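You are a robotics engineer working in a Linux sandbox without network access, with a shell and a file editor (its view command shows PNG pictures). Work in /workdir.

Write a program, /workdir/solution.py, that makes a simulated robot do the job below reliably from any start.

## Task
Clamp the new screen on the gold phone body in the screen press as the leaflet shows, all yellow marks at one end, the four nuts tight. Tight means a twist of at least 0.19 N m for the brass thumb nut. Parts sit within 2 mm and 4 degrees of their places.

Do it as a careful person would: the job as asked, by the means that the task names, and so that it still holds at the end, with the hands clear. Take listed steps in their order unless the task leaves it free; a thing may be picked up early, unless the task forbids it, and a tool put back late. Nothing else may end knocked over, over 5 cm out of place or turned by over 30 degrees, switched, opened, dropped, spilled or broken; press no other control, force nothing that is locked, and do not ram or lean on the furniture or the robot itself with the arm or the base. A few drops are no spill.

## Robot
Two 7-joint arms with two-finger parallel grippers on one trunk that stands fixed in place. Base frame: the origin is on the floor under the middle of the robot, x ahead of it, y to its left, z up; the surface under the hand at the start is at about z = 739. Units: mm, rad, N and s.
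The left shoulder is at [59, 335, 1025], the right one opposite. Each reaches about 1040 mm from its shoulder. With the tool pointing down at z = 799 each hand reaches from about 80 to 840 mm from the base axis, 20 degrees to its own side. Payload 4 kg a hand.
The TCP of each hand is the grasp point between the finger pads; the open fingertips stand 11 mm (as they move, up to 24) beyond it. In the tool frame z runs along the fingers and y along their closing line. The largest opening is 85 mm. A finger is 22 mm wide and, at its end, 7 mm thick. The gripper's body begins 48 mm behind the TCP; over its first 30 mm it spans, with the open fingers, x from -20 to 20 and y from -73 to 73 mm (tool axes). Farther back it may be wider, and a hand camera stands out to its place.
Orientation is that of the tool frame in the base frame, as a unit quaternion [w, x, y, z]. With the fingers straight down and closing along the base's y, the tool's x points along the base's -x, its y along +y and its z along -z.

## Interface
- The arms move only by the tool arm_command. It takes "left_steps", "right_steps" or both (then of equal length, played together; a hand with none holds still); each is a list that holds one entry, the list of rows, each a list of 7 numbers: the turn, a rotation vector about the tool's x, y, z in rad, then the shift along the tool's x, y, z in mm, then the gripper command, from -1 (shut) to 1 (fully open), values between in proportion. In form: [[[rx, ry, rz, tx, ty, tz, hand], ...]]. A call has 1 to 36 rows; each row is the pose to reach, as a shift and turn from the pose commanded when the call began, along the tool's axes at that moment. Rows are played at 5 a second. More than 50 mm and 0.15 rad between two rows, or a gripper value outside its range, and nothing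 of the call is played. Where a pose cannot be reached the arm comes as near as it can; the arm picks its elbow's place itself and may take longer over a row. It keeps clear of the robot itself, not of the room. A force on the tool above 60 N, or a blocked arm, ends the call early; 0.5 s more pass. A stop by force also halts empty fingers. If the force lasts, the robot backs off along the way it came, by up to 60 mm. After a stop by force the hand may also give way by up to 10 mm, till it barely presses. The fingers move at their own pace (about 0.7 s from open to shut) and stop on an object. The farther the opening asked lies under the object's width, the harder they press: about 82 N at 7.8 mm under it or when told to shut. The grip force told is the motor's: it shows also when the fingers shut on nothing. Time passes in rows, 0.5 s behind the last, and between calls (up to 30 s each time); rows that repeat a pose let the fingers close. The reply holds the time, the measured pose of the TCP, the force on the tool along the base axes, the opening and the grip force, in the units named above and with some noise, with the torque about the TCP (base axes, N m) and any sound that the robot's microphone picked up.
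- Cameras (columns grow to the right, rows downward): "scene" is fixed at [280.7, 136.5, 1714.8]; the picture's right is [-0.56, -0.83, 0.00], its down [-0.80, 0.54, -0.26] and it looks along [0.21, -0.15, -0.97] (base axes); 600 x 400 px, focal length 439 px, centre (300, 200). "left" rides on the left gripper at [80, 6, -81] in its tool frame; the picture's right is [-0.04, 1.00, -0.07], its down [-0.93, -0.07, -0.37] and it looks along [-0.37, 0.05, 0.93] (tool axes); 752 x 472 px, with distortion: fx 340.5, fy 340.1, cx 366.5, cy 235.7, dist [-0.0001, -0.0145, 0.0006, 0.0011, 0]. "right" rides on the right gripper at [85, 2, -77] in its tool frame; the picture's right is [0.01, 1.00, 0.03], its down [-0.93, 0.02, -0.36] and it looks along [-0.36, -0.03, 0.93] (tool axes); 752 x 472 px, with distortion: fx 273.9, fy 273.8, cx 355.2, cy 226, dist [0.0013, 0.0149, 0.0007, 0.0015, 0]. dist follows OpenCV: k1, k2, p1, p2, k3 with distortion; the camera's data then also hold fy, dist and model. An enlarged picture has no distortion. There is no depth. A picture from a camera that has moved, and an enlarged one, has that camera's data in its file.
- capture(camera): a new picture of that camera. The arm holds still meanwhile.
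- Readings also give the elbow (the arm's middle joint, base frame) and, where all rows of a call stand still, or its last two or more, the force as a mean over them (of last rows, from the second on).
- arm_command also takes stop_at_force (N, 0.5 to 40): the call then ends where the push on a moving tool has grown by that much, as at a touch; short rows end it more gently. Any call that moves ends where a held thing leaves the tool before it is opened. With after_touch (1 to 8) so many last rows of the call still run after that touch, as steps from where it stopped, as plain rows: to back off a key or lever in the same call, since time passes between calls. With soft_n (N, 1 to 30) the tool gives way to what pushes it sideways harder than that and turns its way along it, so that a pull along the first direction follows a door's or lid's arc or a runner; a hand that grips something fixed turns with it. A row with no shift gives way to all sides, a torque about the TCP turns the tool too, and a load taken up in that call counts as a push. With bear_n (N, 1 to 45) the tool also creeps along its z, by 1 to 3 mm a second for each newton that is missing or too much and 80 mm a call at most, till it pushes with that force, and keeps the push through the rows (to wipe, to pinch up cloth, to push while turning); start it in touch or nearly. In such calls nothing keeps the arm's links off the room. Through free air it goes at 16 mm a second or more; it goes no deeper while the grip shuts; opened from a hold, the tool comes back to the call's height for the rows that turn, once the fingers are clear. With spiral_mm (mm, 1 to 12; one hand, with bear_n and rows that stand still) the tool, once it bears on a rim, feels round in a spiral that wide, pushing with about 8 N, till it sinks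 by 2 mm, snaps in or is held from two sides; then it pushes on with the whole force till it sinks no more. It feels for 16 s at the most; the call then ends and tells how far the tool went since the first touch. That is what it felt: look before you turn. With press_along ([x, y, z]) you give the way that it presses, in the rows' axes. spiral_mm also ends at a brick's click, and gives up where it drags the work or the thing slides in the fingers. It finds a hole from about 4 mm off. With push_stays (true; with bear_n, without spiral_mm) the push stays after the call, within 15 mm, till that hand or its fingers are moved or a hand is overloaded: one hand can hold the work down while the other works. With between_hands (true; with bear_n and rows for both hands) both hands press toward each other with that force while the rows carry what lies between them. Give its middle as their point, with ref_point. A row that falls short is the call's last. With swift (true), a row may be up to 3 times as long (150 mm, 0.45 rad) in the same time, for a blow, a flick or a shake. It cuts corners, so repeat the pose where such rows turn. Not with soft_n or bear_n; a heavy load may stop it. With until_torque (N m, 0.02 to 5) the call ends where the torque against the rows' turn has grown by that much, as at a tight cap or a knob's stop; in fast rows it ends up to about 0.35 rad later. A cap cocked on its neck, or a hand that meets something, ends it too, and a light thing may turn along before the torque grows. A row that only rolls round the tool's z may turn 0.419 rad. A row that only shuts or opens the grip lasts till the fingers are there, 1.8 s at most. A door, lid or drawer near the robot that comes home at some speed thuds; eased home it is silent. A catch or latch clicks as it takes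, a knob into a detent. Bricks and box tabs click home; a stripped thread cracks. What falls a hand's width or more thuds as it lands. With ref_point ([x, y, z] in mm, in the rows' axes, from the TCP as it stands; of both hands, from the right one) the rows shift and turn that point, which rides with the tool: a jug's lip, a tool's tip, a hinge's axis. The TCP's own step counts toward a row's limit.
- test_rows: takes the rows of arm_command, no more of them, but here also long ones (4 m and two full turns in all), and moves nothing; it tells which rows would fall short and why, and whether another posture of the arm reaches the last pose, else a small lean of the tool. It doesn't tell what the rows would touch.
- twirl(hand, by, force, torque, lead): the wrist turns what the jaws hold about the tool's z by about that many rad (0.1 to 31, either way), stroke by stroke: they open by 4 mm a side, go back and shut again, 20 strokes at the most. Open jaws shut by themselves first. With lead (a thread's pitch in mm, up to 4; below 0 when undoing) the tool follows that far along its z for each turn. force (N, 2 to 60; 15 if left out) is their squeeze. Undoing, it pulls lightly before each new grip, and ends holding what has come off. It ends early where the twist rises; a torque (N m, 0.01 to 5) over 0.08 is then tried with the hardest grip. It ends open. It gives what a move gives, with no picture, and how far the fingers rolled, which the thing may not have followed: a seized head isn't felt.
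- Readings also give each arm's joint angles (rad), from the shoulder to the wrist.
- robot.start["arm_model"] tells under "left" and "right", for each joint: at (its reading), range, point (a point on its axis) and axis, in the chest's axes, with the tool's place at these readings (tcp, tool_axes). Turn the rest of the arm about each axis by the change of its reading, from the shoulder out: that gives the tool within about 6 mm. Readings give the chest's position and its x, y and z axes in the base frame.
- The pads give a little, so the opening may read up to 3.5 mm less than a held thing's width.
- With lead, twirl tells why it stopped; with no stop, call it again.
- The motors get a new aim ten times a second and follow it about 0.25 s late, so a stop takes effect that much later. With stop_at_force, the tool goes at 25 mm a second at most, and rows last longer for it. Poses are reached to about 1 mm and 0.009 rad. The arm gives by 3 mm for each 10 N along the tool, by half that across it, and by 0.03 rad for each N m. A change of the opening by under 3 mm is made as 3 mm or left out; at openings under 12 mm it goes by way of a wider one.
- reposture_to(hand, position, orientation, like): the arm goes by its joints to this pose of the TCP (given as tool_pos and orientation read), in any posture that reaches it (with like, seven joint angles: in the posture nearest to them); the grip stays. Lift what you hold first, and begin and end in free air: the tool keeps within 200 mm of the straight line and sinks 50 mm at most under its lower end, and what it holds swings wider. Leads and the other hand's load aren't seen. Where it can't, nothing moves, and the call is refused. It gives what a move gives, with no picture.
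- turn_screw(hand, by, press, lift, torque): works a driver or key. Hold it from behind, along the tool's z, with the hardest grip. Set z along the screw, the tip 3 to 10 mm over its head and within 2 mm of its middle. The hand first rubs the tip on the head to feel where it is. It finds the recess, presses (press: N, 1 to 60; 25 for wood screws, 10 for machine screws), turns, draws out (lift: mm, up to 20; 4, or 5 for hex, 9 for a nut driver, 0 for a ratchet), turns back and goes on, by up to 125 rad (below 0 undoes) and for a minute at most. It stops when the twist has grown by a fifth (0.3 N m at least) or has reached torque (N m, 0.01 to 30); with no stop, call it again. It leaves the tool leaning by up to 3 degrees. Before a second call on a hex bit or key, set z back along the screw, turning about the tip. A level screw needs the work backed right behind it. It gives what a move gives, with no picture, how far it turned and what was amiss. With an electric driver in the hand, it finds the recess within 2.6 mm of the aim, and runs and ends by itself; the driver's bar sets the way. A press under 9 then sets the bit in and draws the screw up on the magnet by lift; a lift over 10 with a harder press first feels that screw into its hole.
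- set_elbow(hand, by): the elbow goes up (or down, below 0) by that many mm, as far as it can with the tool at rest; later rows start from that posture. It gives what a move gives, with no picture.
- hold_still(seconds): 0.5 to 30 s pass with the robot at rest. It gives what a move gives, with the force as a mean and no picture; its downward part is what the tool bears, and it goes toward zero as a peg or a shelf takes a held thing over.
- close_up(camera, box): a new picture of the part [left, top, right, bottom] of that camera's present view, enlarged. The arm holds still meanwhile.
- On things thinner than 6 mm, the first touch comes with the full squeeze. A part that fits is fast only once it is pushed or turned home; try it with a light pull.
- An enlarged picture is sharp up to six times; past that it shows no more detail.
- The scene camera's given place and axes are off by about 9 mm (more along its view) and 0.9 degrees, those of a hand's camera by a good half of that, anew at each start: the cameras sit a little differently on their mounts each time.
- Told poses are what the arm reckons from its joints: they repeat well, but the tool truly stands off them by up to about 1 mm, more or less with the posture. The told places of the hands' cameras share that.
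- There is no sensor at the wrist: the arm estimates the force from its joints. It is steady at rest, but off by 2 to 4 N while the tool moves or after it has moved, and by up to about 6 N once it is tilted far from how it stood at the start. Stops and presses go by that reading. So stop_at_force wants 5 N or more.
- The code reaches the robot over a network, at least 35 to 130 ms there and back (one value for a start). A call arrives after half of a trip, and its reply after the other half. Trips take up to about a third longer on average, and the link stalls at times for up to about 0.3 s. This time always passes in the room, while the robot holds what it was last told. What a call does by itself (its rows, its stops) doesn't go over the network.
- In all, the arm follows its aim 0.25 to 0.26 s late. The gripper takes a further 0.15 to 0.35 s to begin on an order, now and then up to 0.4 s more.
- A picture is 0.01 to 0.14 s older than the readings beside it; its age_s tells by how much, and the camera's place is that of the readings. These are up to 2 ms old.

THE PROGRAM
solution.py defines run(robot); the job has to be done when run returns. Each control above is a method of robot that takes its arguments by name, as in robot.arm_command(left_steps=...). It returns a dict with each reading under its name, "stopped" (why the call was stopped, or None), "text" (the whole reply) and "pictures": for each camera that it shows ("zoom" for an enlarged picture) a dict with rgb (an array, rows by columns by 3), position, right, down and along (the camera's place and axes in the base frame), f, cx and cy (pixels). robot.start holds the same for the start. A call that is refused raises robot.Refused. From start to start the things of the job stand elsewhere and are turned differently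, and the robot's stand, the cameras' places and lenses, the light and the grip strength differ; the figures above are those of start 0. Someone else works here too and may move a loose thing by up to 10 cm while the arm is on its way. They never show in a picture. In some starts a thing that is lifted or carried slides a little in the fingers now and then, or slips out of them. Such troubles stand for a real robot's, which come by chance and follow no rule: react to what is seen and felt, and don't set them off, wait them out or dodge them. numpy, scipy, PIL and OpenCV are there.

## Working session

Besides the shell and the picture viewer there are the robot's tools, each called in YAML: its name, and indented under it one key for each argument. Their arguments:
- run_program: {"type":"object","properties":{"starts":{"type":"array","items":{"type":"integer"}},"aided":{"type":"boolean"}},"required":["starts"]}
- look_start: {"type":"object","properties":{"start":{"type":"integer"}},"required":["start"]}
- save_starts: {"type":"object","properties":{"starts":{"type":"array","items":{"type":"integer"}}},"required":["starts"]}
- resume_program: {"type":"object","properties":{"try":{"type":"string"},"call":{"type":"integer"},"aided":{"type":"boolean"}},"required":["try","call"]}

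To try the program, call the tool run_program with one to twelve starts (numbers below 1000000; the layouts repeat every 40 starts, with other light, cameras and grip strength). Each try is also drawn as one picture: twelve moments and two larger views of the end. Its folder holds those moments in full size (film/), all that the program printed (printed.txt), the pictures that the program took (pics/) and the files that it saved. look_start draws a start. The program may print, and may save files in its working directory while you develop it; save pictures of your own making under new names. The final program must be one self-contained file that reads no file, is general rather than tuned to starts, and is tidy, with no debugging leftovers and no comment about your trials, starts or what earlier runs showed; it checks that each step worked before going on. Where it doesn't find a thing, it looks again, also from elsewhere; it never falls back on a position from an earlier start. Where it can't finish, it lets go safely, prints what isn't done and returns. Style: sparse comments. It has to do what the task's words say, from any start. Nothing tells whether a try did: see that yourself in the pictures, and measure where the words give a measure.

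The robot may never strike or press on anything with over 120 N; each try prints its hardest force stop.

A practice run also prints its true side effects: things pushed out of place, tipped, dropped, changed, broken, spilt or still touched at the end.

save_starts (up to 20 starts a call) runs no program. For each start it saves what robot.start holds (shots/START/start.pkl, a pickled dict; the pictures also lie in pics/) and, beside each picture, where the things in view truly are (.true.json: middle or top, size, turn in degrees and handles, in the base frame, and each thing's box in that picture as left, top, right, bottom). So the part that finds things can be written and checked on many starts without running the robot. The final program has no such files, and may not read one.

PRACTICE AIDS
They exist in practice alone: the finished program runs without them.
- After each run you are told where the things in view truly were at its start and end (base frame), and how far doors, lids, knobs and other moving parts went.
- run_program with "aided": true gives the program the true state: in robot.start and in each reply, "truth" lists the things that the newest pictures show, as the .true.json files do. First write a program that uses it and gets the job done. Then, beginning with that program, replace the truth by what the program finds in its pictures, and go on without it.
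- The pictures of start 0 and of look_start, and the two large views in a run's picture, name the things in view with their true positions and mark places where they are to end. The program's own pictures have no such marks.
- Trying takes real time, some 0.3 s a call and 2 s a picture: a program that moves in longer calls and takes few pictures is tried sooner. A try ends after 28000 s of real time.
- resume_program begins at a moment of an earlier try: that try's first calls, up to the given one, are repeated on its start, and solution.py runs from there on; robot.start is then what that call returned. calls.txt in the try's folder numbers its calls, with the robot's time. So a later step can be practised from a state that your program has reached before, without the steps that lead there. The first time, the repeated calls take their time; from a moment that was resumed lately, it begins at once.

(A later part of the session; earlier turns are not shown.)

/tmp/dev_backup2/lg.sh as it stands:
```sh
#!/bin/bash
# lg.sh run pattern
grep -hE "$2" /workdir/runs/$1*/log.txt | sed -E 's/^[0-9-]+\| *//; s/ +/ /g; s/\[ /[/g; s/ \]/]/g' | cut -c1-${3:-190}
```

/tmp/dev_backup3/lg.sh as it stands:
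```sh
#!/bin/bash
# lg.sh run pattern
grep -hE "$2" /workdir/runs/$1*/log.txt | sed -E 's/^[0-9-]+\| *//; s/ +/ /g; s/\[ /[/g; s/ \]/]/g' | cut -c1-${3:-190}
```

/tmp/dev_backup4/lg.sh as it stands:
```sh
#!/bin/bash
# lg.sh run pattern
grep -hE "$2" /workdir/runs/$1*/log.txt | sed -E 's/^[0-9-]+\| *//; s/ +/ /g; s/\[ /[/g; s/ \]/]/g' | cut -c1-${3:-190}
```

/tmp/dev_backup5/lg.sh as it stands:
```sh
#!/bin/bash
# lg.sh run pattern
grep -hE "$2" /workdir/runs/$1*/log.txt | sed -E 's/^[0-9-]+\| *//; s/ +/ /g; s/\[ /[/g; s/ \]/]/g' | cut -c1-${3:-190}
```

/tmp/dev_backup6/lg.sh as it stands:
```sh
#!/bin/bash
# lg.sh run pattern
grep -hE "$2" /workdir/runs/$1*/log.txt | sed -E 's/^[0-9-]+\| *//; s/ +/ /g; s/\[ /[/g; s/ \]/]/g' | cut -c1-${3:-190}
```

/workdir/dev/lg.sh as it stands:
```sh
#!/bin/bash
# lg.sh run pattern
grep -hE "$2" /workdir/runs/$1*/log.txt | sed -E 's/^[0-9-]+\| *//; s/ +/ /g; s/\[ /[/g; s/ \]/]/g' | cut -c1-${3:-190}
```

```bash
cd /workdir && cat dev/p4.py
```

```text
# ------------------------------------------------------------------- bench

# Where the parts go, in the leaflet's order: kind, x, y, z, yaw, and how far
# above that seat a part first meets the press.
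Seat = namedtuple("Seat", "kind x y z yaw entry")
SEATS = [Seat("mould", -PIN[0], 0, 19.9, -90, 11), Seat("mould", PIN[0], 0, 19.9, 90, 11),
         Seat("body", 0, 0, 12.8, 0, 19), Seat("screen", 0, 0, 15.6, 0, 12),
         Seat("foam", 0, 0, 20.6, 0, 22), Seat("plate", 0, 0, 28.7, 0, 5),
         *(Seat("bar", x * STUD[0], 0, 37.5, 90, 14) for x in (-1, 1)),
         *(Seat("nut", x * STUD[0], y * STUD[1], 51.5, 0, 1) for x, y in CORNERS[::-1])]
PERIOD = dict(mould=360, body=360, screen=360, foam=180, plate=180, bar=180, nut=30)
SEARCH_AREA = level(610, 0, 758, -90)
LEAFLET = np.resize(np.array([0, -1, 0.65, 162]) / np.hypot(1, 0.65), (18, 4))


def attitudes(kind):
    """The ways in which a part may lie after a fall, in groups that differ little."""
    step, pitches, rolls = 4, range(-32, 33, 8), range(-48, 49, 12)
    if kind == "bar":
        rolls = range(0, 180, 15)
    elif kind == "mould":
        step, pitches, rolls = 6, (-90, -36, -18, 0, 18, 36, 90), range(0, 360, 18)
    elif kind == "nut":
        step, pitches, rolls = 15, [0], range(0, 181, 15)
    quarters = range(0, 180 if PERIOD[kind] == 180 else 360, 90)
    for first, pitch, roll in itertools.product(quarters, pitches, rolls):
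        leaning = frame(turn=(0, pitch, 0)) @ frame(turn=(roll, 0, 0))
        yield [level(0, 0, 0, yaw) @ leaning for yaw in range(first, first + 90, step)]


class Part:
    def __init__(self, kind, shape, pose):
        """Of the poses that look alike, it takes the most upright, and for a nut one with a level x."""
        if PERIOD[kind] == 180 and pose[2, 2] < 0:
            pose = pose @ frame((0, 0, -shape.height), (180, 0, 0))
        if kind == "nut" and slant(pose) > 10:
            pose = pose @ level(0, 0, 0, np.degrees(np.arctan2(-pose[2, 0], pose[2, 1])))
        self.kind, self.shape, self.pose = kind, shape, pose
        self.seat = None

    def solids(self):
        return moved(self.shape.solids, self.pose)

    def outline(self):
        return apply(self.pose, self.shape.edges[:, :3])

    def surroundings(self, margin):
        points = self.shape.edges[:, :3]
        bounds = zip(points.min(0) - (margin, margin, 0), points.max(0) + (margin, margin, 0))
        return apply(self.pose, list(itertools.product(*bounds)))


def joined(parts):
    return np.concatenate([NOTHING, *(part.solids() for part in parts)])


class Bench:
    """What is known of the press and the parts, and how the hands get to see them."""

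    def __init__(self, robot):
        self.hands = [Hand(robot, side) for side in ("left", "right")]
        self.room = self.press = SEARCH_AREA
        self.parts = []
        self.resize(1)

    def resize(self, scale):
        self.scale = scale
        self.press_shape = press_shape(scale)
        self.shapes = {kind: shape(scale) for kind, shape in SHAPES.items()}
        self.board = -BASE_HEIGHT * scale
        self.table = self.board - BOARD_THICKNESS

    def solids(self, but=()):
        parts = joined(part for part in self.parts if part not in but)
        return np.r_[moved(self.press_shape.solids, self.press), parts]

    def obstacles(self, but=()):
        room = [LEAFLET, box((-365, 365), (-72, 130), (-99, self.board - 1)),
                box((-999, 999), (-999, 999), (-99, self.table - 1))]
        return np.r_[self.solids(but), moved(np.array(room), self.room)]

    def lifted(self, pose, extra=0):
        """The tool's pose, raised till the fingertips pass over everything."""
        tips = pose[2, 3] - np.abs(pose[2, :3]) @ (PAD, 40, 22)
        return raised(pose, max(0, self.press[2, 3] + 64 * self.scale + extra - tips))

    def nearest_hand(self, point):
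        return min(self.hands, key=lambda hand: norm(point - hand.shoulder))

    def park(self, hand):
        if not hand.parked:
            spot = (360, self.room[1, 3] + hand.sign * 370, self.room[2, 3] + 230)
            poses = [frame(spot) @ pointing_down(yaw) for yaw in range(0, 360, 15)]
            roll = np.clip(hand.roll, 60, 300)
            self.go(hand, min(poses, key=lambda pose: abs(hand.posture(pose)[2] - roll)))
            hand.parked = True

    def go(self, hand, goal):
        above = self.lifted(hand.aim)
        if above[2, 3] > hand.aim[2, 3] + 4:
            hand.move(above)
        hand.move(goal)

    def travel(self, hand, goal):
        for other in self.hands:
            if other is not hand:
                self.park(other)
        hand.parked = False
        self.go(hand, goal)

    def viewpoint(self, hand, point, distance, roll, tilt):
        """A pose that shows the point, leaning toward the shoulder as far as the reach needs."""
        bearing = np.degrees(np.arctan2(*(point - hand.shoulder)[1::-1]))
        obstacles = self.obstacles()
        for back, lean in itertools.product((0, 30, 60), range(0, 50, 4)):
            sight = hand.mount[:3, 3] + (distance + back) * unit((-1, 0, 2.8))
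            pose = (level(*point, bearing) @ frame(turn=(0, -lean, 0))
                    @ pointing_down(hand.sign * roll, tilt) @ frame(-sight))
            if hand.reaches(pose) and clearance(obstacles, apply(pose, hand_points(WIDEST))) > 25:
                return pose
        return None

    def visit(self, hand, point, distance, roll, tilt):
        pose = self.viewpoint(hand, point, distance, roll, tilt)
        if pose is None:
            return False
        if not hand.part:
            hand.grip = WIDEST
        try:
            self.travel(hand, pose)
        except Retry as trouble:
            print(trouble)
            return False
        return True

    def spot_press(self, view):
        fits = [Fit(None, 0)]
        for height in (-22, 0, 22):
            top = TopView(view, raised(SEARCH_AREA, (self.press - SEARCH_AREA)[2, 3] + height), (260, 200))
            for place in top.find_level(self.press_shape, range(0, 360, 4), 1):
                if place.support > 0.25:
                    fits.append(fit_pose([view], self.press_shape, place.pose, (10, 10, 20, 1, 1, 5), WIDE))
                    log(1, "spot", place.support, fits[-1].support, fits[-1].pose[:3, 3], heading(fits[-1].pose))  # DEV
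        return strongest(fits)

    def overviews(self, hands):
        for x, hand in itertools.product((620, 520, 700), hands):
            if self.visit(hand, np.array([x, 60 * hand.sign, self.press[2, 3]]), 380, 40, 0):
                yield hand.look()

    def find_press(self):
        for view in itertools.chain([hand.first_view for hand in self.hands], self.overviews(self.hands)):
            pose, support = self.spot_press(view)
            if support > 0.65:
                eye = view.pose[:3, 3]
                self.resize((eye[2] - self.press[2, 3]) / (eye[2] - pose[2, 3]))
                self.room = self.press = level(*eye + self.scale * (pose[:3, 3] - eye), heading(pose))
                return
        raise GiveUp("the press was not found")

    def calibrate(self, hand):
        """Measures the press, its size and the true seat of the hand's camera; tells if all views agree."""
        sightings, guess = [], self.press
        doubt = np.array([5, 5, 9, 0.6, 0.6, 0.6, 20, 20, 8, 0.1, 0.1, 5, 0.1])

        def misses(x):
            fix, press = frame(x[:3], x[3:6]), guess @ frame(x[6:9], x[9:12])
            result = [x / doubt]
            for told, points, planes, weight in sightings:
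                local = planes @ inv(told @ fix) @ press
                result.append(weight * ((local[:, :3] * points).sum(1) + local[:, 3] / (1 + x[12])))
            return np.concatenate(result)

        x, hand.camera_fix = np.r_[np.zeros(12), self.scale - 1], np.eye(4)
        for stand in ((300, 40, -15), (175, 45, 12), (175, 110, -12), (175, 175, -38), (185, 240, -5),
                      (250, 300, -30), (200, 270, -20), (220, 200, -25), (200, 80, 0), (180, 45, -30)):
            if len(sightings) == 6 or not self.visit(hand, apply(self.press, (0, 0, 10)), *stand):
                continue
            view = hand.look(apply(self.press, [(100 * i, 70 * j, z) for i, j in CORNERS for z in (0, 30)]))
            pose, support = fit_pose([view], self.press_shape, self.press, (8, 8, 15, 2, 2, 3), WIDE)
            log(1, "calib", hand.side, stand, support, pose[:3, 3] - self.press[:3, 3])  # DEV
            if support < 0.7:
                view = hand.look()
                pose, support = self.spot_press(view)
            if support < 0.6:
                continue
            rows = match_edges(view, self.press_shape, pose, 1, NOTHING)
            points, planes, weight = rows[:, :3] / self.scale, rows[:, 3:7] @ view.pose, 4 * rows[:, 7] ** 0.5
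            sightings.append((view.told, points, planes, weight))
            x = least_squares(misses, x, loss="soft_l1", x_scale=doubt, ftol=1e-5).x
            log(1, "  agree", np.mean(np.abs(misses(x)) > 5), np.abs(x / doubt)[[0, 1, 2, 3, 4, 5, 8, 12]].max())  # DEV
            if np.mean(np.abs(misses(x)) > 5) > 0.06 or np.abs(x / doubt)[[*range(6), 8]].max() > 4.5:
                self.follow_press(pose)
                return False
            hand.camera_fix = frame(x[:3], x[3:6])
            hand.press = self.press = guess @ frame(x[6:9], x[9:12])
            self.resize(1 + x[12])
        log(1, "calibrated", hand.side, x[:6], self.press[:3, 3], turn_of(self.press), "scale %.4f" % self.scale, "res", np.median(np.abs(misses(x))) * 0.25)  # DEV
        offset = (self.press - self.room)[:3, 3]
        self.room = self.press if norm(offset[:2]) < 30 else raised(self.room, offset[2])
        return len(sightings) >= 4

    def assembly(self):
        seated = [(part.shape, inv(self.press) @ part.pose) for part in self.parts if part.seat]
        return Assembly([(self.press_shape, np.eye(4)), *seated])

    def follow_press(self, pose):
        """The press stands loose, so it is taken to be where it was last seen, with all that sits in it."""
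        shift = level(*pose[:2, 3], 0, heading(pose)) @ inv(level(*self.press[:2, 3], 0, heading(self.press)))
        self.press = shift @ self.press
        for part in self.parts:
            if part.seat:
                part.pose = shift @ part.pose
        for hand in self.hands:
            hand.press = raised(self.press, (hand.press - self.press)[2, 3])

    def find_press_again(self, hand):
        for view in self.overviews([hand]):
            nearby = fit_pose([view], self.assembly(), hand.press, (15, 15, 0.3, 0.05, 0.05, 6), (14, *WIDE))
            pose, support = strongest([nearby, self.spot_press(view)])
            if support > 0.6:
                return self.follow_press(pose)

    def landmarks(self):
        return apply(self.press, [(50 * i, 58 * j, z) for i, j in CORNERS for z in (10, 46)])

    def press_in(self, view):
        """The press as this view shows it, which cancels the errors of the arm's posture."""
        known, whole = view.hand.press, self.assembly()
        parts, loose = joined(self.parts), joined(part for part in self.parts if not part.seat)
        pose, most = known, 0
        for yaw, x, y in itertools.product((0, -3, 3), (0, -6, 6), (0, -6, 6)):
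            guess = known @ level(x, y, 0, yaw)
            rough = fit_pose([view], whole, guess, (5, 5, 0.3, 0.05, 0.05, 4), NEAR, loose)
            exact = fit_pose([view], self.press_shape, rough.pose, (1, 1, 0.3, 0.05, 0.05, 0.3), FINE, parts)
            support = (rough.support + (exact.support or rough.support)) / 2
            if support > most + 0.03:
                pose, most = (exact if exact.support > 0.6 else rough).pose, support
            if most > 0.78:
                break
        log(2, "  press", "%.2f %s %.2f" % (most, (inv(known) @ pose)[:3, 3], heading(inv(known) @ pose)))  # DEV
        if most < 0.5:
            self.find_press_again(view.hand)
            raise Retry("the press has moved")
        self.follow_press(pose)
        return pose

    def missing(self):
        return Counter(seat.kind for seat in SEATS) - Counter(part.kind for part in self.parts)

    def vacant(self, part):
        """Whether there is room for the part; in falling it may have knocked loose ones aside a little."""
        core = apply(part.pose, part.shape.core)
        loose = [each for each in self.parts if not each.seat and each.kind != part.kind]
        overlap = (beyond_faces(joined(loose), core).max(1) < 0.7).any(0).mean()
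        return clearance(self.solids(loose), core) > 0.7 and overlap < 0.35

    def twins(self, kind):
        return joined(part for part in self.parts if part.kind == kind)

    def candidates(self, views, kind, x, y, lift):
        """Pairs of merit and part, for parts that lie level about that far over their usual height."""
        shape = self.shapes[kind]
        rails = 0 if kind in ("mould", "nut") else RAIL_HEIGHT
        plane = self.room @ level(x, y, self.board + rails + shape.height + lift)
        yaws, count = ([0], 5) if kind == "nut" else (range(0, PERIOD[kind], 4), 3)
        for view in views:
            top = TopView(view, plane, (215, 130), self.twins(kind))
            for pose, score in top.find_level(shape, yaws, count):
                support = 0.5
                if score > 0.6:
                    pose, support = fit_pose(views, shape, pose, (5, 5, 6 if lift else 0.7, 0.3, 0.3, 5))
                log(2, "  cand", kind, self.where(pose), "%.2f %.2f" % (score, support))  # DEV
                yield score * max(support, 0.5), Part(kind, shape, pose)

    def search(self, x, y, lifts):
        """Looks for the missing parts round a point of the room frame, and returns all candidates."""
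        hand = self.nearest_hand(apply(self.room, (3 * x, y, 0)))
        roll = 45 if hand.roll < 180 else 310
        views = [hand.look() for side in (-45, 45)
                 if self.visit(hand, apply(self.room, (x - side * hand.sign, y, 0)), 310, roll, -10)]
        found = [each for kind, lift in itertools.product(self.missing(), lifts)
                 for each in self.candidates(views, kind, x, y, lift)]
        for merit, part in sorted(found, key=lambda each: -each[0]):
            if merit > 0.6 and self.missing()[part.kind] and self.vacant(part):
                self.parts.append(part)
                log(1, "found", part.kind, self.where(part.pose), "%.2f" % merit, truth(part))  # DEV
        return found

    def tumbled_guesses(self, views, kind, spot):
        """Rough poses of a part that lies anyhow round a spot on the board."""
        lifts = (10, 26, 42) if norm((spot - self.press)[:2, 3]) < 170 else (10,)
        for view, lift in itertools.product(views[::2], lifts):
            top = TopView(view, raised(spot, lift), (110, 110), self.twins(kind))
            places = [strongest(top.find_tumbled(self.shapes[kind], attitude) for attitude in group)
                      for group in attitudes(kind)]
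            yield [pose for pose, score in sorted(places, key=lambda fit: -fit.support)[:40] if score > 0.3]

    def inspect(self, suspect):
        """Looks from three sides for a part near the suspected pose, however it lies."""
        kind, shape, others = suspect.kind, suspect.shape, self.solids()
        spot = self.room @ level(*apply(inv(self.room), suspect.pose[:3, 3])[:2], self.board)
        region = apply(spot, np.c_[ring(8, 125), np.zeros(8)])
        hand = self.nearest_hand(spot[:3, 3])
        rolls = (45, 45, 125) if hand.roll < 180 else (310, 310, 230)
        views = [hand.look(region) for roll, tilt in zip(rolls, (-20, 15, 10))
                 if self.visit(hand, spot[:3, 3], 240, roll, tilt)]
        if len(views) < 2:
            return
        most, best = 0.6 if kind == "foam" else 0.7, None
        for guesses in itertools.chain([[suspect.pose]], self.tumbled_guesses(views, kind, spot)):
            for guess in guesses:
                pose, support = fit_pose(views, shape, guess, (6, 6, 6, 10, 10, 10), WIDE[1:], others)
                share = np.mean([colour_share(view, shape, pose, others) for view in views])
                merit, part = support * min(1, share / 0.7), Part(kind, shape, pose)
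                log(3, "  try", kind, self.where(guess), self.where(pose), "%.2f %.2f" % (support, share), self.vacant(part))  # DEV
                if merit > most and self.vacant(part):
                    most, best = merit, part
            if most > 0.9:
                break
        log(1, "inspect", kind, self.where(suspect.pose), len(views), "%.2f" % most, *([self.where(best.pose), truth(best)] if best else []))  # DEV
        if best:
            self.parts.append(best)

    def survey(self, *hints):
        """Searches the bench, first round the hints, and takes a closer look at doubtful finds."""
        spots = [apply(inv(self.room), point)[:2] for point in hints]
        found, inspected = [], []
        for x, y in [*spots, (0, 20), (-240, 0), (240, 0), (-150, -150), (150, -150)]:
            if self.missing():
                found += self.search(x, y, (-2, 12, 26))
        for _, part in sorted(found, key=lambda each: -each[0]):
            fresh = all(norm((each.pose - part.pose)[:2, 3]) > 70
                        for each in inspected if each.kind == part.kind)
            if fresh and self.missing()[part.kind] and len(inspected) < 6:
                inspected.append(part)
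                self.inspect(part)

    def find_again(self, part):
        self.parts.remove(part)
        self.inspect(part)
        self.survey(part.pose[:3, 3])

    def on_press(self, part):
        return all(np.abs(apply(inv(self.press), part.pose[:3, 3])[:2]) < (100, 70))

    def loose(self, kind):
        return [part for part in self.parts if part.kind == kind and not part.seat]

    def free_places(self, part, attitude):
        """Places on the table in front of the board, given like seats in the press frame."""
        points, others = part.shape.edges[::4, :3], self.solids([part])
        height = self.table - apply(attitude, points)[:, 2].min()
        places = [inv(self.press) @ self.room @ level(x, -145, height, yaw) @ attitude
                  for x in (-160, -80, 0, 80, 160) for yaw in range(0, 360, 45)]
        return [place for place in places if clearance(others, apply(self.press @ place, points)) > 30]

    def slides(self, part):
        """Directions in which the part can slide, each with the place it gets to and how cramped that is."""
        others, outline = self.solids([part]), part.outline() + (0, 0, 2.5)
        touching = min(0, clearance(others, outline)) - 0.5
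        for angle in range(0, 360, 30):
            axes = level(*outline.mean(0), heading(self.press) + angle)
            way = [frame(far * axes[:3, 0]) for far in range(5, 56, 5)]
            gaps = [beyond_faces(others, apply(shift, outline)).max(1) for shift in way]
            place = inv(self.press) @ way[-1] @ part.pose
            if np.min(gaps) > touching and all(np.abs(place[:2, 3]) < (340, 120)):
                yield axes, place, ramp(gaps[-1], 40, 0).mean(1).sum()

    def where(self, pose):  # DEV
        p = inv(self.press) @ pose  # DEV
        return "(%.1f %.1f %.1f y%.1f s%.1f)" % (*p[:3, 3], heading(p), slant(p))  # DEV
```

```bash
cd /workdir && cat dev/p2.py; cat dev/above.py; cat dev/rp.py
```

```text
# ------------------------------------------------------------------ vision

def camera_pose(picture):
    pose = frame(picture["position"])
    u, _, vt = np.linalg.svd(np.c_[picture["right"], picture["down"], picture["along"]])
    pose[:3, :3] = u @ vt
    return pose


class View:
    """An undistorted picture from a hand's camera."""

    def __init__(self, picture, hand):
        rgb = np.ascontiguousarray(picture["rgb"], np.uint8)
        self.focal = picture["f"]
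        self.centre = np.array([picture["cx"], picture["cy"]]) - 0.5
        if "dist" in picture:
            ideal = np.array([[self.focal, 0, self.centre[0]], [0, self.focal, self.centre[1]], [0, 0, 1]])
            lens = ideal.copy()
            lens[1, 1] = picture["fy"]
            rgb = cv2.undistort(rgb, lens, np.array(picture["dist"], float), None, ideal)
        self.rgb = cv2.GaussianBlur(rgb.astype(np.float32), (0, 0), 0.7)
        self.grain = max(0.4, np.median(norm(self.rgb[::4, 2::4] - self.rgb[::4, :-2:4])) / 2)
        self.told = camera_pose(picture)
        self.hand = hand
        self.fingers = hand.solids()

    @property
    def pose(self):
        return self.told @ self.hand.camera_fix

    def pixels(self, points):
        """Pixels of points given in the camera's frame."""
        return points[..., :2] / np.maximum(points[..., 2:], 1) * self.focal + self.centre

    def shows(self, pixels, margin=4):
        size = np.array(self.rgb.shape[1::-1])
        return np.minimum(pixels, size - 1 - pixels).min(-1) > margin

    def colours(self, pixels):
        return cv2.remap(self.rgb, pixels.astype(np.float32), None, cv2.INTER_LINEAR,
                         borderMode=cv2.BORDER_REPLICATE)


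def match_edges(view, shape, pose, reach, others):
    """Rows of a model point, the plane of sight of the edge found near it, weight and pixel size."""
    camera = view.pose
    to_camera = inv(camera) @ pose
    edges = shape.seen_from(inv(to_camera)[:3, 3])
    hidden = blocked(np.r_[view.fingers, others], apply(pose, edges[:, :3]), camera[:3, 3], -0.4)
    edges = edges[~hidden & view.shows(view.pixels(apply(to_camera, edges[:, :3])), 8)]
    if len(edges) < 8:
        return np.zeros((0, 9))
    points, cues = apply(to_camera, edges[:, :3]), edges[:, 6:]
    across = unit(np.cross(edges[:, 3:6] @ to_camera[:3, :3].T, points)[:, :2])
    along = np.c_[-across[:, 1], across[:, 0]]
    pixels, pixel_size = view.pixels(points), points[:, 2] / view.focal
    span = np.maximum((reach + shape.give) / pixel_size, 2)
    count = int(np.clip(span.max() / 0.7, 6, 40))
    steps = np.arange(-count - 2, count + 3) / count
    track = pixels[:, None] + across[:, None] * np.outer(span, steps)[..., None]
    spread = np.maximum(1, span / 8)[:, None, None] * along[:, None]
    profile = np.mean([view.colours(track + k * spread) for k in range(-2, 3)], axis=0)
    coarse = reach > 1.6
    if coarse:
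        profile = gaussian_filter1d(profile, count / 14, axis=1)
    slope = (profile[:, 2:] - profile[:, :-2]) * (count / span / 2)[:, None, None]
    contrast = norm(slope)
    relative = slope / (profile[:, 1:-1] + 10)
    agreement = (relative * cues[:, None]).sum(-1)
    cued = cues.any(1)[:, None]
    if coarse:
        strength = np.where(cued, np.maximum(agreement, 0), norm(relative))
    else:
        strength = contrast
    before, middle, after = strength[:, :-2], strength[:, 1:-1], strength[:, 2:]
    peaks = (middle > before) & (middle >= after) & (agreement >= -0.3 * norm(relative))[:, 1:-1]
    merit = peaks * np.where(cued & coarse, middle, np.sqrt(middle)) * np.exp(-steps[2:-2] ** 2)
    best = np.arange(len(edges)), merit.argmax(1)
    curve = np.minimum(before[best] - 2 * middle[best] + after[best], -1e-9)
    offset = steps[2:-2][best[1]] + np.clip((before[best] - after[best]) / curve, -1, 1) / (2 * count)
    seen = contrast[:, 1:-1][best]
    weight = (merit[best] > 0) * seen ** 2 / (seen ** 2 + (1.5 * view.grain) ** 2)
    if coarse and cued.any():
        weight *= np.where(cued[:, 0], 1, 0.1)
    found = (pixels + across * (offset * span)[:, None] - view.centre) / view.focal
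    normals = unit(np.c_[across, -(across * found).sum(1)]) @ camera[:3, :3].T
    return np.c_[edges[:, :3], normals, -normals @ camera[:3, 3], weight, pixel_size]


Fit = namedtuple("Fit", "pose support")
WIDE, NEAR, FINE = (9, 6, 4, 2.5, 1.5, 1), (4, 2.5, 1.5, 1, 0.8), (1.5, 1, 0.8)


def strongest(fits):
    return max(fits, key=lambda fit: fit.support)


def fit_pose(views, shape, guess, slack, reaches=NEAR, others=NOTHING):
    """Moves a shape onto its edges; slack is the doubt about the guess along and about its axes."""
    pose, support = guess, 0
    prior = np.diag(1 / np.array(slack, float) ** 2)
    for reach in reaches:
        rows = np.concatenate([match_edges(view, shape, pose, reach, others) for view in views])
        if len(rows) < 20:
            return Fit(guess, 0)
        points, planes, weight, pixel_size = rows[:, :3], rows[:, 3:7], rows[:, 7], rows[:, 8]
        noise = np.maximum((reach + shape.give) / 4, pixel_size / 2)
        for _ in range(4):
            local = planes @ pose
            miss = (local[:, :3] * points).sum(1) + local[:, 3]
            slopes = np.c_[local[:, :3], np.radians(np.cross(points, local[:, :3]))]
            weighted = slopes.T * (weight / (noise ** 2 + miss ** 2) / 2)
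            drift = inv(guess) @ pose
            step = np.linalg.solve(weighted @ slopes + prior,
                                   -weighted @ miss - prior @ np.r_[drift[:3, 3], turn_of(drift)])
            pose = pose @ frame(step[:3], step[3:])
        support = np.mean((np.abs(miss) < 1.75 * noise) & (weight > 0.5))
    return Fit(pose, support)


def best_fit(view, shape, guesses, slack, others, reaches=NEAR):
    """The fit from the first guess, unless a wider search gives a clearly better one."""
    first = fit_pose([view], shape, guesses[0], slack, reaches, others)
    if first.support > 0.92:
        return first
    rival = strongest(fit_pose([view], shape, guess, slack, NEAR, others) for guess in guesses)
    return rival if rival.support > first.support + 0.08 else first


def ramp(values, zero, one):
    return np.clip((values - zero) / (one - zero), 0, 1)


def tones(rgb):
    """Red over green, green over blue, and brightness, all as logarithms."""
    return np.log(rgb + 6) @ np.array([[1, 0, 1 / 3], [-1, 1, 1 / 3], [0, -1, 1 / 3]])


def white_point(rgb):
    warm, sunny, light = tones(rgb[::6, ::6].reshape(-1, 3)).T
    return np.array([np.median(warm), np.median(sunny), np.percentile(light, 70)])


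def colour_maps(rgb, white):
    warm, sunny, light = np.moveaxis(tones(rgb) - white, 2, 0)
    grey = ramp(np.hypot(warm, sunny), 0.35, 0.15)
    local = light - cv2.blur(light, (25, 25))
    yellow = ramp(sunny, 0.25, 0.5) * ramp(warm, 0.52, 0.38) * ramp(warm, -0.2, 0)
    return dict(grey=grey, black=grey * ramp(light, 0, -0.4),
                light=ramp(local, -0.1, 0.15), dark=ramp(local, 0.3, 0.05),
                yellow=cv2.dilate(yellow, np.ones((3, 3))), red=ramp(warm, 0.2, 0.4),
                orange=ramp(warm, 0.28, 0.42) * ramp(sunny, 0.3, 0.55),
                green=ramp(warm, -0.15, -0.35) * ramp(sunny, 0.1, 0.25),
                blue=ramp(warm, -0.1, -0.3) * ramp(sunny, -0.05, -0.2))


def colour_share(view, shape, pose, others):
    """How much of a shape's main patch of colour is seen where the pose puts it."""
    colour, points = shape.patches[0]
    points = apply(pose, points)
    pixels = view.pixels(apply(inv(view.pose), points))
    seen = view.shows(pixels) & ~blocked(np.r_[view.fingers, others], points, view.pose[:3, 3])
    rgb = view.colours(pixels[None])
    return colour_maps(rgb, view.hand.white)[colour][0, seen].sum() / max(seen.sum(), 1)


class TopView:
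    """A picture laid flat on a level plane, as maps of colours and of edge directions."""
    CELL, DIRECTIONS, BORDER = 1.5, 12, 80

    def __init__(self, view, plane, half_size, ignored=NOTHING):
        eye = view.pose[:3, 3]
        self.plane, self.eye = plane, apply(inv(plane), eye)
        self.xs, self.ys = (np.arange(-half, half, self.CELL) for half in half_size)
        x, y = np.meshgrid(self.xs, self.ys)
        points = apply(plane, np.dstack([x, y, 0 * x]))
        pixels = view.pixels(apply(inv(view.pose), points))
        sparse = points[2::5, 2::5]
        hidden = blocked(np.r_[view.fingers, ignored], 2 * sparse.reshape(-1, 3) - eye, eye, 2)
        hidden = cv2.resize(hidden.reshape(sparse.shape[:2]).astype(np.float32), x.shape[::-1]) > 0
        seen = view.shows(pixels) & ~hidden
        rgb = view.colours(pixels)
        maps = {**colour_maps(rgb, view.hand.white), **self.edge_maps(np.log(rgb + 6))}
        self.maps = {key: np.pad(np.where(seen, values, 0.3).astype(np.float32), self.BORDER)
                     for key, values in maps.items()}

    def edge_maps(self, logs):
        dx, dy = (cv2.Sobel(logs, cv2.CV_32F, *order) / 8 for order in ((1, 0), (0, 1)))
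        cos, sin = (dx * dx - dy * dy).sum(2), (2 * dx * dy).sum(2)
        power = np.hypot(cos, sin) + 1e-12
        strength = power / (power + max(0.03 ** 2, 9 * np.median(power)))
        maps = dict(plain=ramp(cv2.dilate(np.sqrt(power), np.ones((5, 5))), 0.2, 0.08))
        for index in range(self.DIRECTIONS):
            angle = 2 * np.pi * index / self.DIRECTIONS
            aligned = strength * ramp(-(cos * np.cos(angle) + sin * np.sin(angle)) / power, 0.7, 0.95)
            maps[index] = cv2.GaussianBlur(cv2.dilate(aligned, np.ones((3, 3))), (0, 0), 0.8)
        return maps

    def mean_at(self, keys, offsets):
        total = np.zeros((len(self.ys), len(self.xs)), np.float32)
        cells = np.clip(np.round(offsets / self.CELL).astype(int) + self.BORDER, 0, 2 * self.BORDER)
        for key, (x, y) in zip(keys, cells.tolist()):
            total += self.maps[key][y:y + len(self.ys), x:x + len(self.xs)]
        return total / len(offsets)

    def scores(self, shape, edges, pose):
        """How well the shape matches at each shift from a pose in the plane's frame."""
        def flat(points):
            sight = apply(pose, points) - self.eye
            return self.eye[:2] - sight[:, :2] * self.eye[2] / sight[:, 2:]

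        spots = flat(edges[:, :3])
        dx, dy = (flat(edges[:, :3] + edges[:, 3:6]) - spots).T
        keys = np.round(np.arctan2(dy, dx) / np.pi * self.DIRECTIONS).astype(int) % self.DIRECTIONS
        scores = self.mean_at(keys.tolist(), spots)
        for colour, points in shape.patches:
            scores *= self.mean_at(itertools.repeat(colour), flat(points))
        return scores

    def find_level(self, shape, yaws, count):
        """The best places for a shape whose top lies in the plane, as Fits."""
        edges = shape.edges[np.abs(shape.edges[:, 2]) < 2.4][::2]
        best, best_yaw = np.zeros((2, len(self.ys), len(self.xs)), np.float32)
        for yaw in yaws:
            scores = self.scores(shape, edges, level(0, 0, 0, yaw))
            best_yaw[scores > best] = yaw
            best = np.maximum(best, scores)
        for _ in range(count):
            _, score, _, (x, y) = cv2.minMaxLoc(best)
            if score > 0.15:
                yield Fit(self.plane @ level(self.xs[x], self.ys[y], 0, best_yaw[y, x]), score)
            cv2.circle(best, (x, y), 12, 0, -1)

    def find_tumbled(self, shape, attitude):
        """The best place for a shape in that attitude with its middle in the plane, as a Fit."""
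        pose, edges = attitude @ frame((0, 0, shape.height / 2)), shape.edges[::2]
        edges = edges[~blocked(shape.solids, edges[:, :3], apply(inv(pose), self.eye), -0.25)]
        _, score, _, (x, y) = cv2.minMaxLoc(self.scores(shape, edges, pose))
        return Fit(self.plane @ level(self.xs[x], self.ys[y], 0) @ pose, score)

_fill, _set_down = Job.fill, Job.set_down
def _fill2(self, seat):
    if seat.kind == "nut":
        raise GiveUp("test over")
    _S["above"] = True
    _fill(self, seat)
def _set_down2(self, hand, place, entry):
    if not _S.pop("above", None):
        return _set_down(self, hand, place, entry)
    self.carry(hand, hand.press @ place)
    hand.set_grip(hand.grasp.width + 15)
    hand.part = None
    raise Retry("dropped over the seat for the test")
Job.fill, Job.set_down = _fill2, _set_down2
import pickle,glob,os,numpy as np
from PIL import Image
def load(run):
    d='/workdir/runs/'+run.rstrip('/') if run.endswith('/') else sorted(glob.glob(f'/workdir/runs/{run}*'))[0]
    R=pickle.load(open(d+'/replies.pkl','rb'))
    files=sorted([f for f in glob.glob(d+'/pics/*.png') if not os.path.basename(f).startswith('000_')],key=lambda f:int(os.path.basename(f).split('_')[0]))
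    shots=[i for i,r in enumerate(R) if i and r[2]['pictures']]
    return d,R,dict(zip(shots,files[-len(shots):]))
def picture(run,call):
    d,R,F=load(run);p=dict(list(R[call][2]['pictures'].values())[0]);p['rgb']=np.array(Image.open(F[call]).convert('RGB'));return p
if __name__=='__main__':
    import sys
    sys.path.insert(0,'/workdir/dev')
    from show import mont
    d,R,F=load(sys.argv[1]);cs=[int(a) for a in sys.argv[3:]]
    mont([np.array(Image.open(F[c]).convert('RGB')) for c in cs],int(sys.argv[2]),'/tmp/m.png',sc=min(1,2/int(sys.argv[2])))

class Done(BaseException): pass
class Replay:
    class Refused(Exception): pass
    def __init__(s,run,upto=10**9):
        s.d,s.R,s.F=load(run);s.i=0;s.upto=min(upto,len(s.R)-1)
        s.start=s.R[0][2]
        for c,p in s.start['pictures'].items(): p['rgb']=np.array(Image.open(f'{s.d}/pics/000_{c}.png').convert('RGB'))
    def __getattr__(s,name):
        def call(**k):
            s.i+=1
            if s.i>s.upto: raise Done
            n,_,d=s.R[s.i]
            if n!=name: print('replay diverges at',s.i,n,name);raise Done
            for p in d['pictures'].values(): p['rgb']=np.array(Image.open(s.F[s.i]).convert('RGB'))
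            return d
        return call
def replay(run,upto=10**9,src=None,level=-2):
    r=Replay(run,upto);G={'__name__':'sol'}
    exec(open(src or r.d+'/solution.py').read(),G);G['_S']['level']=level
    fits=[];f0=G['fit_pose']
    def fp(views,shape,guess,slack,*a,**k):
        o=f0(views,shape,guess,slack,*a,**k);fits.append(dict(call=r.i,views=views,shape=shape,guess=guess,slack=slack,rest=a,out=o,truth=G['_S']['truth']));return o
    G['fit_pose']=fp
    job=G['Job'](G['_Recorder'](r))
    try: job.work()
    except Done: pass
    except G['GiveUp'] as e: print('giveup',e)
    G['fit_pose']=f0
    return G,job,fits
def overlay(G,view,shape,pose,others=None,up=1,crop=False):
    import cv2
    im=cv2.resize(np.clip(view.rgb*1.2,0,255).astype(np.uint8),None,fx=up,fy=up)
    M=G['inv'](view.pose)@pose;e=shape.seen_from(G['inv'](M)[:3,3])
    hid=G['blocked'](np.r_[view.fingers,G['NOTHING'] if others is None else others],G['apply'](pose,e[:,:3]),view.pose[:3,3],-0.4)
    px=(view.pixels(G['apply'](M,e[~hid,:3]))+.5)*up-.5
    for p in px: cv2.circle(im,tuple(int(v) for v in np.round(p*8)),10,(255,0,255),-1,cv2.LINE_AA,3)
    if crop and len(px):
        a=np.maximum(px.min(0)-30,0).astype(int);b=(px.max(0)+30).astype(int);im=im[a[1]:b[1],a[0]:b[0]]
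    return im
```

```bash
cd /workdir && ls runs | tail -5; dev/lg.sh 025_start1/ 'foam|bunched' 200 | head -60
```

```text
024_start15
024_start3
024_start6
025_start1
025_start18grep: /workdir/runs/025_start1/*/log.txt: No such file or directory
```

```bash
cd /workdir && grep -nE 'foam|bunched' runs/025_start1/log.txt | sed -E 's/ +/ /g; s/\[ /[/g; s/ \]/]/g' | grep -v ' try \| cand ' | cut -c1-210 | head -70
```

```text
63:1| 17 28.1 found foam (179.8 -24.7 -2.4 y0.0 s0.1) 0.81 T[-1.7 -0.7 2.6] yaw -94.0/-93 tilt 0
904:1| 209 462.4 plan foam ways_to_seat 3.4 right w 61/71 [0. -0. 13.43] tilt 0 lean 0 roll 281 | tilt -0 lean 0 roll 296 | (-0.0 0.0 22.1 y0.0 s0.0)
906:1| 211 464.8 locate foam (179.4 -24.3 -4.0 y0.0 s0.7) 0.95 c1.00 [0.1 0.62 -2.44] [0.01 -0.53 0.01] T[-1.1 -0.9 0.1] yaw -94.0/-93 tilt 0
913:1| 217 476.6 bunched 23.5 [-1.9 -1.1 8.4] T[-0.1 -0.9 -3.9] yaw -93.0/-93 tilt 3
918:0| 221 483.4 RETRY foam dropped over the seat for the test
1003:1| 227 491.2 inspect foam (-0.4 -0.0 93.8 y-0.0 s0.3) 3 0.99 (-4.5 -0.8 22.8 y0.5 s0.6) T[-0.5 -0.7 -5.] yaw -93.0/-93 tilt 0
1004:1| 227 491.2 plan foam ways_to_seat 2.0 right w 61/71 [0. -0. 13.43] tilt 1 lean 0 roll 296 | tilt -0 lean 0 roll 296 | (-0.0 0.0 22.1 y0.0 s0.0)
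1006:1| 229 500.6 locate foam (-4.3 -0.7 23.2 y0.7 s0.5) 0.97 c1.00 [0.2 0.03 0.39] [0.01 0.14 0.2] T[-0.4 -0.9 -4.6] yaw -93.0/-93 tilt 0
1012:1| 234 509.5 bunched 20.0 [-1.3 -0.7 4.8] T[-2.4 -0.9 -3.6] yaw -94.0/-93 tilt 0
1016:1| 238 514.2 sight foam c0.33 T[-2.5 -4.2 67.8] yaw -94.0/-93 tilt 0
1019:1| 240 516.8 sight foam c0.73 T[-2.2 -4.4 23.2] yaw -94.0/-93 tilt 0
1021:1| 241 520.3 down foam [0.22 0. 2.51] [-1.4 1.2 6.1]
1027:1| 247 527.2 locate foam (-2.9 1.5 25.0 y-0.0 s4.3) 1.00 c1.00 [-2.9 1.47 1.16] [-0.21 4.27 -0.03] T[-0.1 -1.2 -1.8] yaw -94.0/-93 tilt 0
1029:0| 247 527.2 placed foam off [-3.01 1.68 1.29] [-0.22 4.23 -0.02]
1030:0| 247 527.2 RETRY foam it does not sit in its place
1035:1| 253 535.3 inspect foam (-3.0 1.7 25.0 y-0.0 s4.3) 3 0.92 (-2.8 1.3 25.1 y-0.2 s4.1) T[-0.5 -1.4 -1.7] yaw -94.0/-94 tilt 0
1036:1| 253 535.3 plan foam ways_to_seat 1.7 right w 61/71 [0. -0. 13.43] tilt -4 lean 0 roll 293 | tilt -0 lean 0 roll 296 | (0.0 0.0 22.1 y-0.0 s0.0)
1038:1| 255 538.5 locate foam (-2.9 1.6 25.1 y0.0 s4.2) 1.00 c1.00 [-0.19 0.3 -0.03] [0. 0.12 0.22] T[-0.2 -1.2 -1.7] yaw -94.0/-93 tilt 0
1040:0| 255 538.5 placed foam off [-3. 1.63 1.49] [-0.26 4.19 0.02]
1046:1| 260 547.5 bunched 24.0 [-0.3 -0.9 3.3] T[-0.2 -1.2 -1.7] yaw -94.0/-93 tilt 0
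1050:1| 264 551.6 sight foam c0.33 T[-1.2 -4.5 68.1] yaw -94.0/-94 tilt 0
1053:1| 266 554.2 sight foam c0.89 T[-0.7 -4.1 23.7] yaw -94.0/-94 tilt 0
1055:1| 267 557.7 down foam [0.29 0.21 2.66] [-0.4 0.1 4.2]
1061:1| 273 564.0 locate foam (-3.1 -2.0 25.1 y-0.0 s4.4) 1.00 c1.00 [-3.07 -1.95 1.46] [0.08 4.35 -0.03] T[-0.7 -0.6 -1.7] yaw -94.0/-93 tilt 0
1063:0| 273 564.0 placed foam off [-3.37 -1.77 1.55] [0.11 4.36 -0.]
1064:0| 273 564.0 RETRY foam it does not sit in its place
1069:1| 279 572.0 inspect foam (-3.4 -1.8 25.1 y-0.0 s4.4) 3 0.92 (-3.2 -1.9 25.3 y0.2 s4.3) T[-0.8 -0.8 -1.5] yaw -94.0/-93 tilt 0
1070:1| 279 572.0 plan foam ways_to_seat 1.7 right w 61/71 [0. -0. 13.43] tilt -4 lean 0 roll 292 | tilt -0 lean 0 roll 296 | (-0.0 0.0 22.1 y0.0 s0.0)
1072:1| 281 575.3 locate foam (-3.4 -1.4 25.3 y0.0 s4.4) 1.00 c1.00 [-0.22 0.51 -0.08] [0.03 0.1 -0.18] T[-0.3 -0.6 -1.5] yaw -94.0/-93 tilt 0
1074:0| 281 575.3 placed foam off [-3.33 -1.74 1.72] [-0.17 4.35 -0.]
1083:1| 289 588.3 bunched 22.5 [-0.3 -0.7 8.] T[-2.3 -2.6 -2.5] yaw -93.0/-93 tilt 0
1087:1| 293 592.8 sight foam c0.33 T[0.2 -4.8 66.5] yaw -94.0/-93 tilt 0
1090:1| 295 595.4 sight foam c0.67 T[-0.2 -5.7 21.9] yaw -94.0/-93 tilt 0
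1092:1| 296 599.4 down foam [0.05 0.63 2.53] [-0.8 -1.2 6.6]
1098:1| 302 606.2 locate foam (-4.5 -0.7 25.1 y0.0 s4.8) 1.00 c1.00 [-4.45 -0.68 1.49] [-0.28 4.76 0.01] T[-1.3 -1.4 -2.7] yaw -94.0/-93 tilt 0
1100:0| 302 606.2 placed foam off [-4.58 -0.46 1.44] [-0.27 4.72 0.01]
1101:0| 302 606.2 RETRY foam it does not sit in its place
1106:1| 308 614.2 inspect foam (-4.6 -0.5 25.1 y0.0 s4.8) 3 0.90 (-4.3 -0.6 25.5 y0.2 s4.7) T[-1.5 -1.7 -2.3] yaw -94.0/-93 tilt 0
1107:1| 308 614.2 plan foam ways_to_seat 1.7 right w 61/71 [0. -0. 13.43] tilt -5 lean 1 roll 292 | tilt -0 lean 0 roll 296 | (0.0 -0.0 22.1 y0.0 s0.0)
1109:1| 310 617.5 locate foam (-4.5 0.0 25.4 y-0.0 s4.8) 1.00 c1.00 [-0.17 0.65 -0.07] [0.02 0.12 -0.23] T[-0.8 -1.6 -2.4] yaw -94.0/-93 tilt 0
1111:0| 310 617.5 placed foam off [-4.58 -0.41 1.71] [-0.56 4.69 -0.01]
1123:1| 321 635.2 bunched 24.0 [0.8 0.2 4.8] T[1.2 -2.6 -2.4] yaw -94.0/-93 tilt 0
1127:1| 325 639.2 sight foam c0.33 T[0.9 -7.2 66.2] yaw -94.0/-94 tilt 0
1130:1| 327 641.7 sight foam c0.67 T[1. -7. 22.8] yaw -94.0/-94 tilt 0
1132:1| 328 645.3 down foam [-0. -0.27 2.49] [-0.1 -1.6 6.4]
1138:1| 334 652.0 locate foam (-5.5 -1.6 25.3 y0.1 s4.9) 1.00 c1.00 [-5.55 -1.57 1.56] [-0.2 4.91 0.12] T[-1. -1.3 -2.5] yaw -94.0/-93 tilt 0
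1140:0| 334 652.0 placed foam off [-5.6 -1.38 1.6] [-0.18 4.88 0.1]
1141:0| 334 652.0 RETRY foam it does not sit in its place
1146:1| 340 660.2 inspect foam (-5.6 -1.4 25.3 y0.1 s4.9) 3 0.91 (-5.4 -1.6 25.4 y0.4 s4.9) T[-1.3 -1.5 -2.4] yaw -94.0/-93 tilt 0
1147:1| 340 660.2 plan foam ways_to_seat 1.7 right w 61/71 [0. -0. 13.43] tilt -5 lean 1 roll 291 | tilt -0 lean 0 roll 296 | (0.0 0.0 22.1 y-0.0 s0.0)
1149:1| 342 663.5 locate foam (-5.5 -1.1 25.4 y0.1 s5.0) 1.00 c1.00 [-0.09 0.52 -0.03] [0.03 0.11 -0.25] T[-0.8 -1.5 -2.4] yaw -94.0/-93 tilt 0
1151:0| 342 663.5 placed foam off [-5.53 -1.3 1.95] [-0.72 4.97 0.13]
1160:1| 350 676.8 bunched 22.0 [1.3 -1.6 7.4] T[1.2 -3.5 -5.4] yaw -96.0/-93 tilt 0
1164:1| 354 681.2 sight foam c0.33 T[1.2 -8.9 66.2] yaw -94.0/-93 tilt 0
1167:1| 356 683.8 sight foam c0.67 T[0.8 -8.2 22.3] yaw -94.0/-93 tilt 0
1169:1| 357 687.9 down foam [0.49 0.6 3.02] [-1.2 -0.6 5.9]
1175:1| 363 694.7 locate foam (-6.5 -0.8 25.1 y-0.0 s5.0) 1.00 c1.00 [-6.55 -0.76 1.71] [-1.4 4.81 -0.01] T[-0.4 -1.3 -2.7] yaw -94.0/-93 tilt 0
1177:0| 363 694.7 placed foam off [-6.69 -0.68 1.45] [-1.37 4.8 -0.04]
1178:0| 363 694.7 RETRY foam it does not sit in its place
1263:1| 369 702.7 inspect foam (-6.7 -0.7 25.1 y-0.0 s5.0) 3 0.94 (-7.1 -0.8 26.0 y-179.8 s3.7) T[-0.6 -0.9 -1.8] yaw -94.0/87 tilt 0
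1264:1| 369 702.7 plan foam ways_to_seat 1.7 right w 61/71 [-0. 0. 13.43] tilt -4 lean 1 roll 293 | tilt -0 lean 0 roll 296 | (-0.0 -0.0 22.1 y180.0 s0.0)
1266:1| 371 711.9 locate foam (-6.3 -0.6 26.4 y179.9 s4.2) 1.00 c1.00 [-0.8 -0.28 0.38] [-0.02 -0.47 -0.27] T[-0.3 -1.7 -1.4] yaw -94.0/86 tilt 0
1268:0| 371 711.9 placed foam off [6.62 0.65 2.79] [1.24 -3.94 -0.09]
1274:1| 376 720.9 bunched 23.5 [2. -1.8 6.] T[6.7 -3.7 -2.4] yaw -102.0/86 tilt 0
1278:1| 380 724.8 sight foam c0.44 T[6. -10.3 65.9] yaw -102.0/87 tilt 1
1281:1| 382 727.4 sight foam c0.67 T[6.3 -10. 21.4] yaw -102.0/87 tilt 1
1283:1| 383 730.9 down foam [0.2 0.04 2.71] [-1.1 -1.1 6.]
1289:1| 389 737.9 locate foam (0.1 -1.3 23.6 y-179.6 s1.1) 0.75 c0.73 [-0.07 1.28 -0.03] [0.12 -1.05 0.4] T[5.8 -10.1 -5.2] yaw -102.0/87 tilt 0
1291:0| 389 737.9 placed foam off [-0.13 1.28 0.04] [0.1 -1.11 0.4]
```

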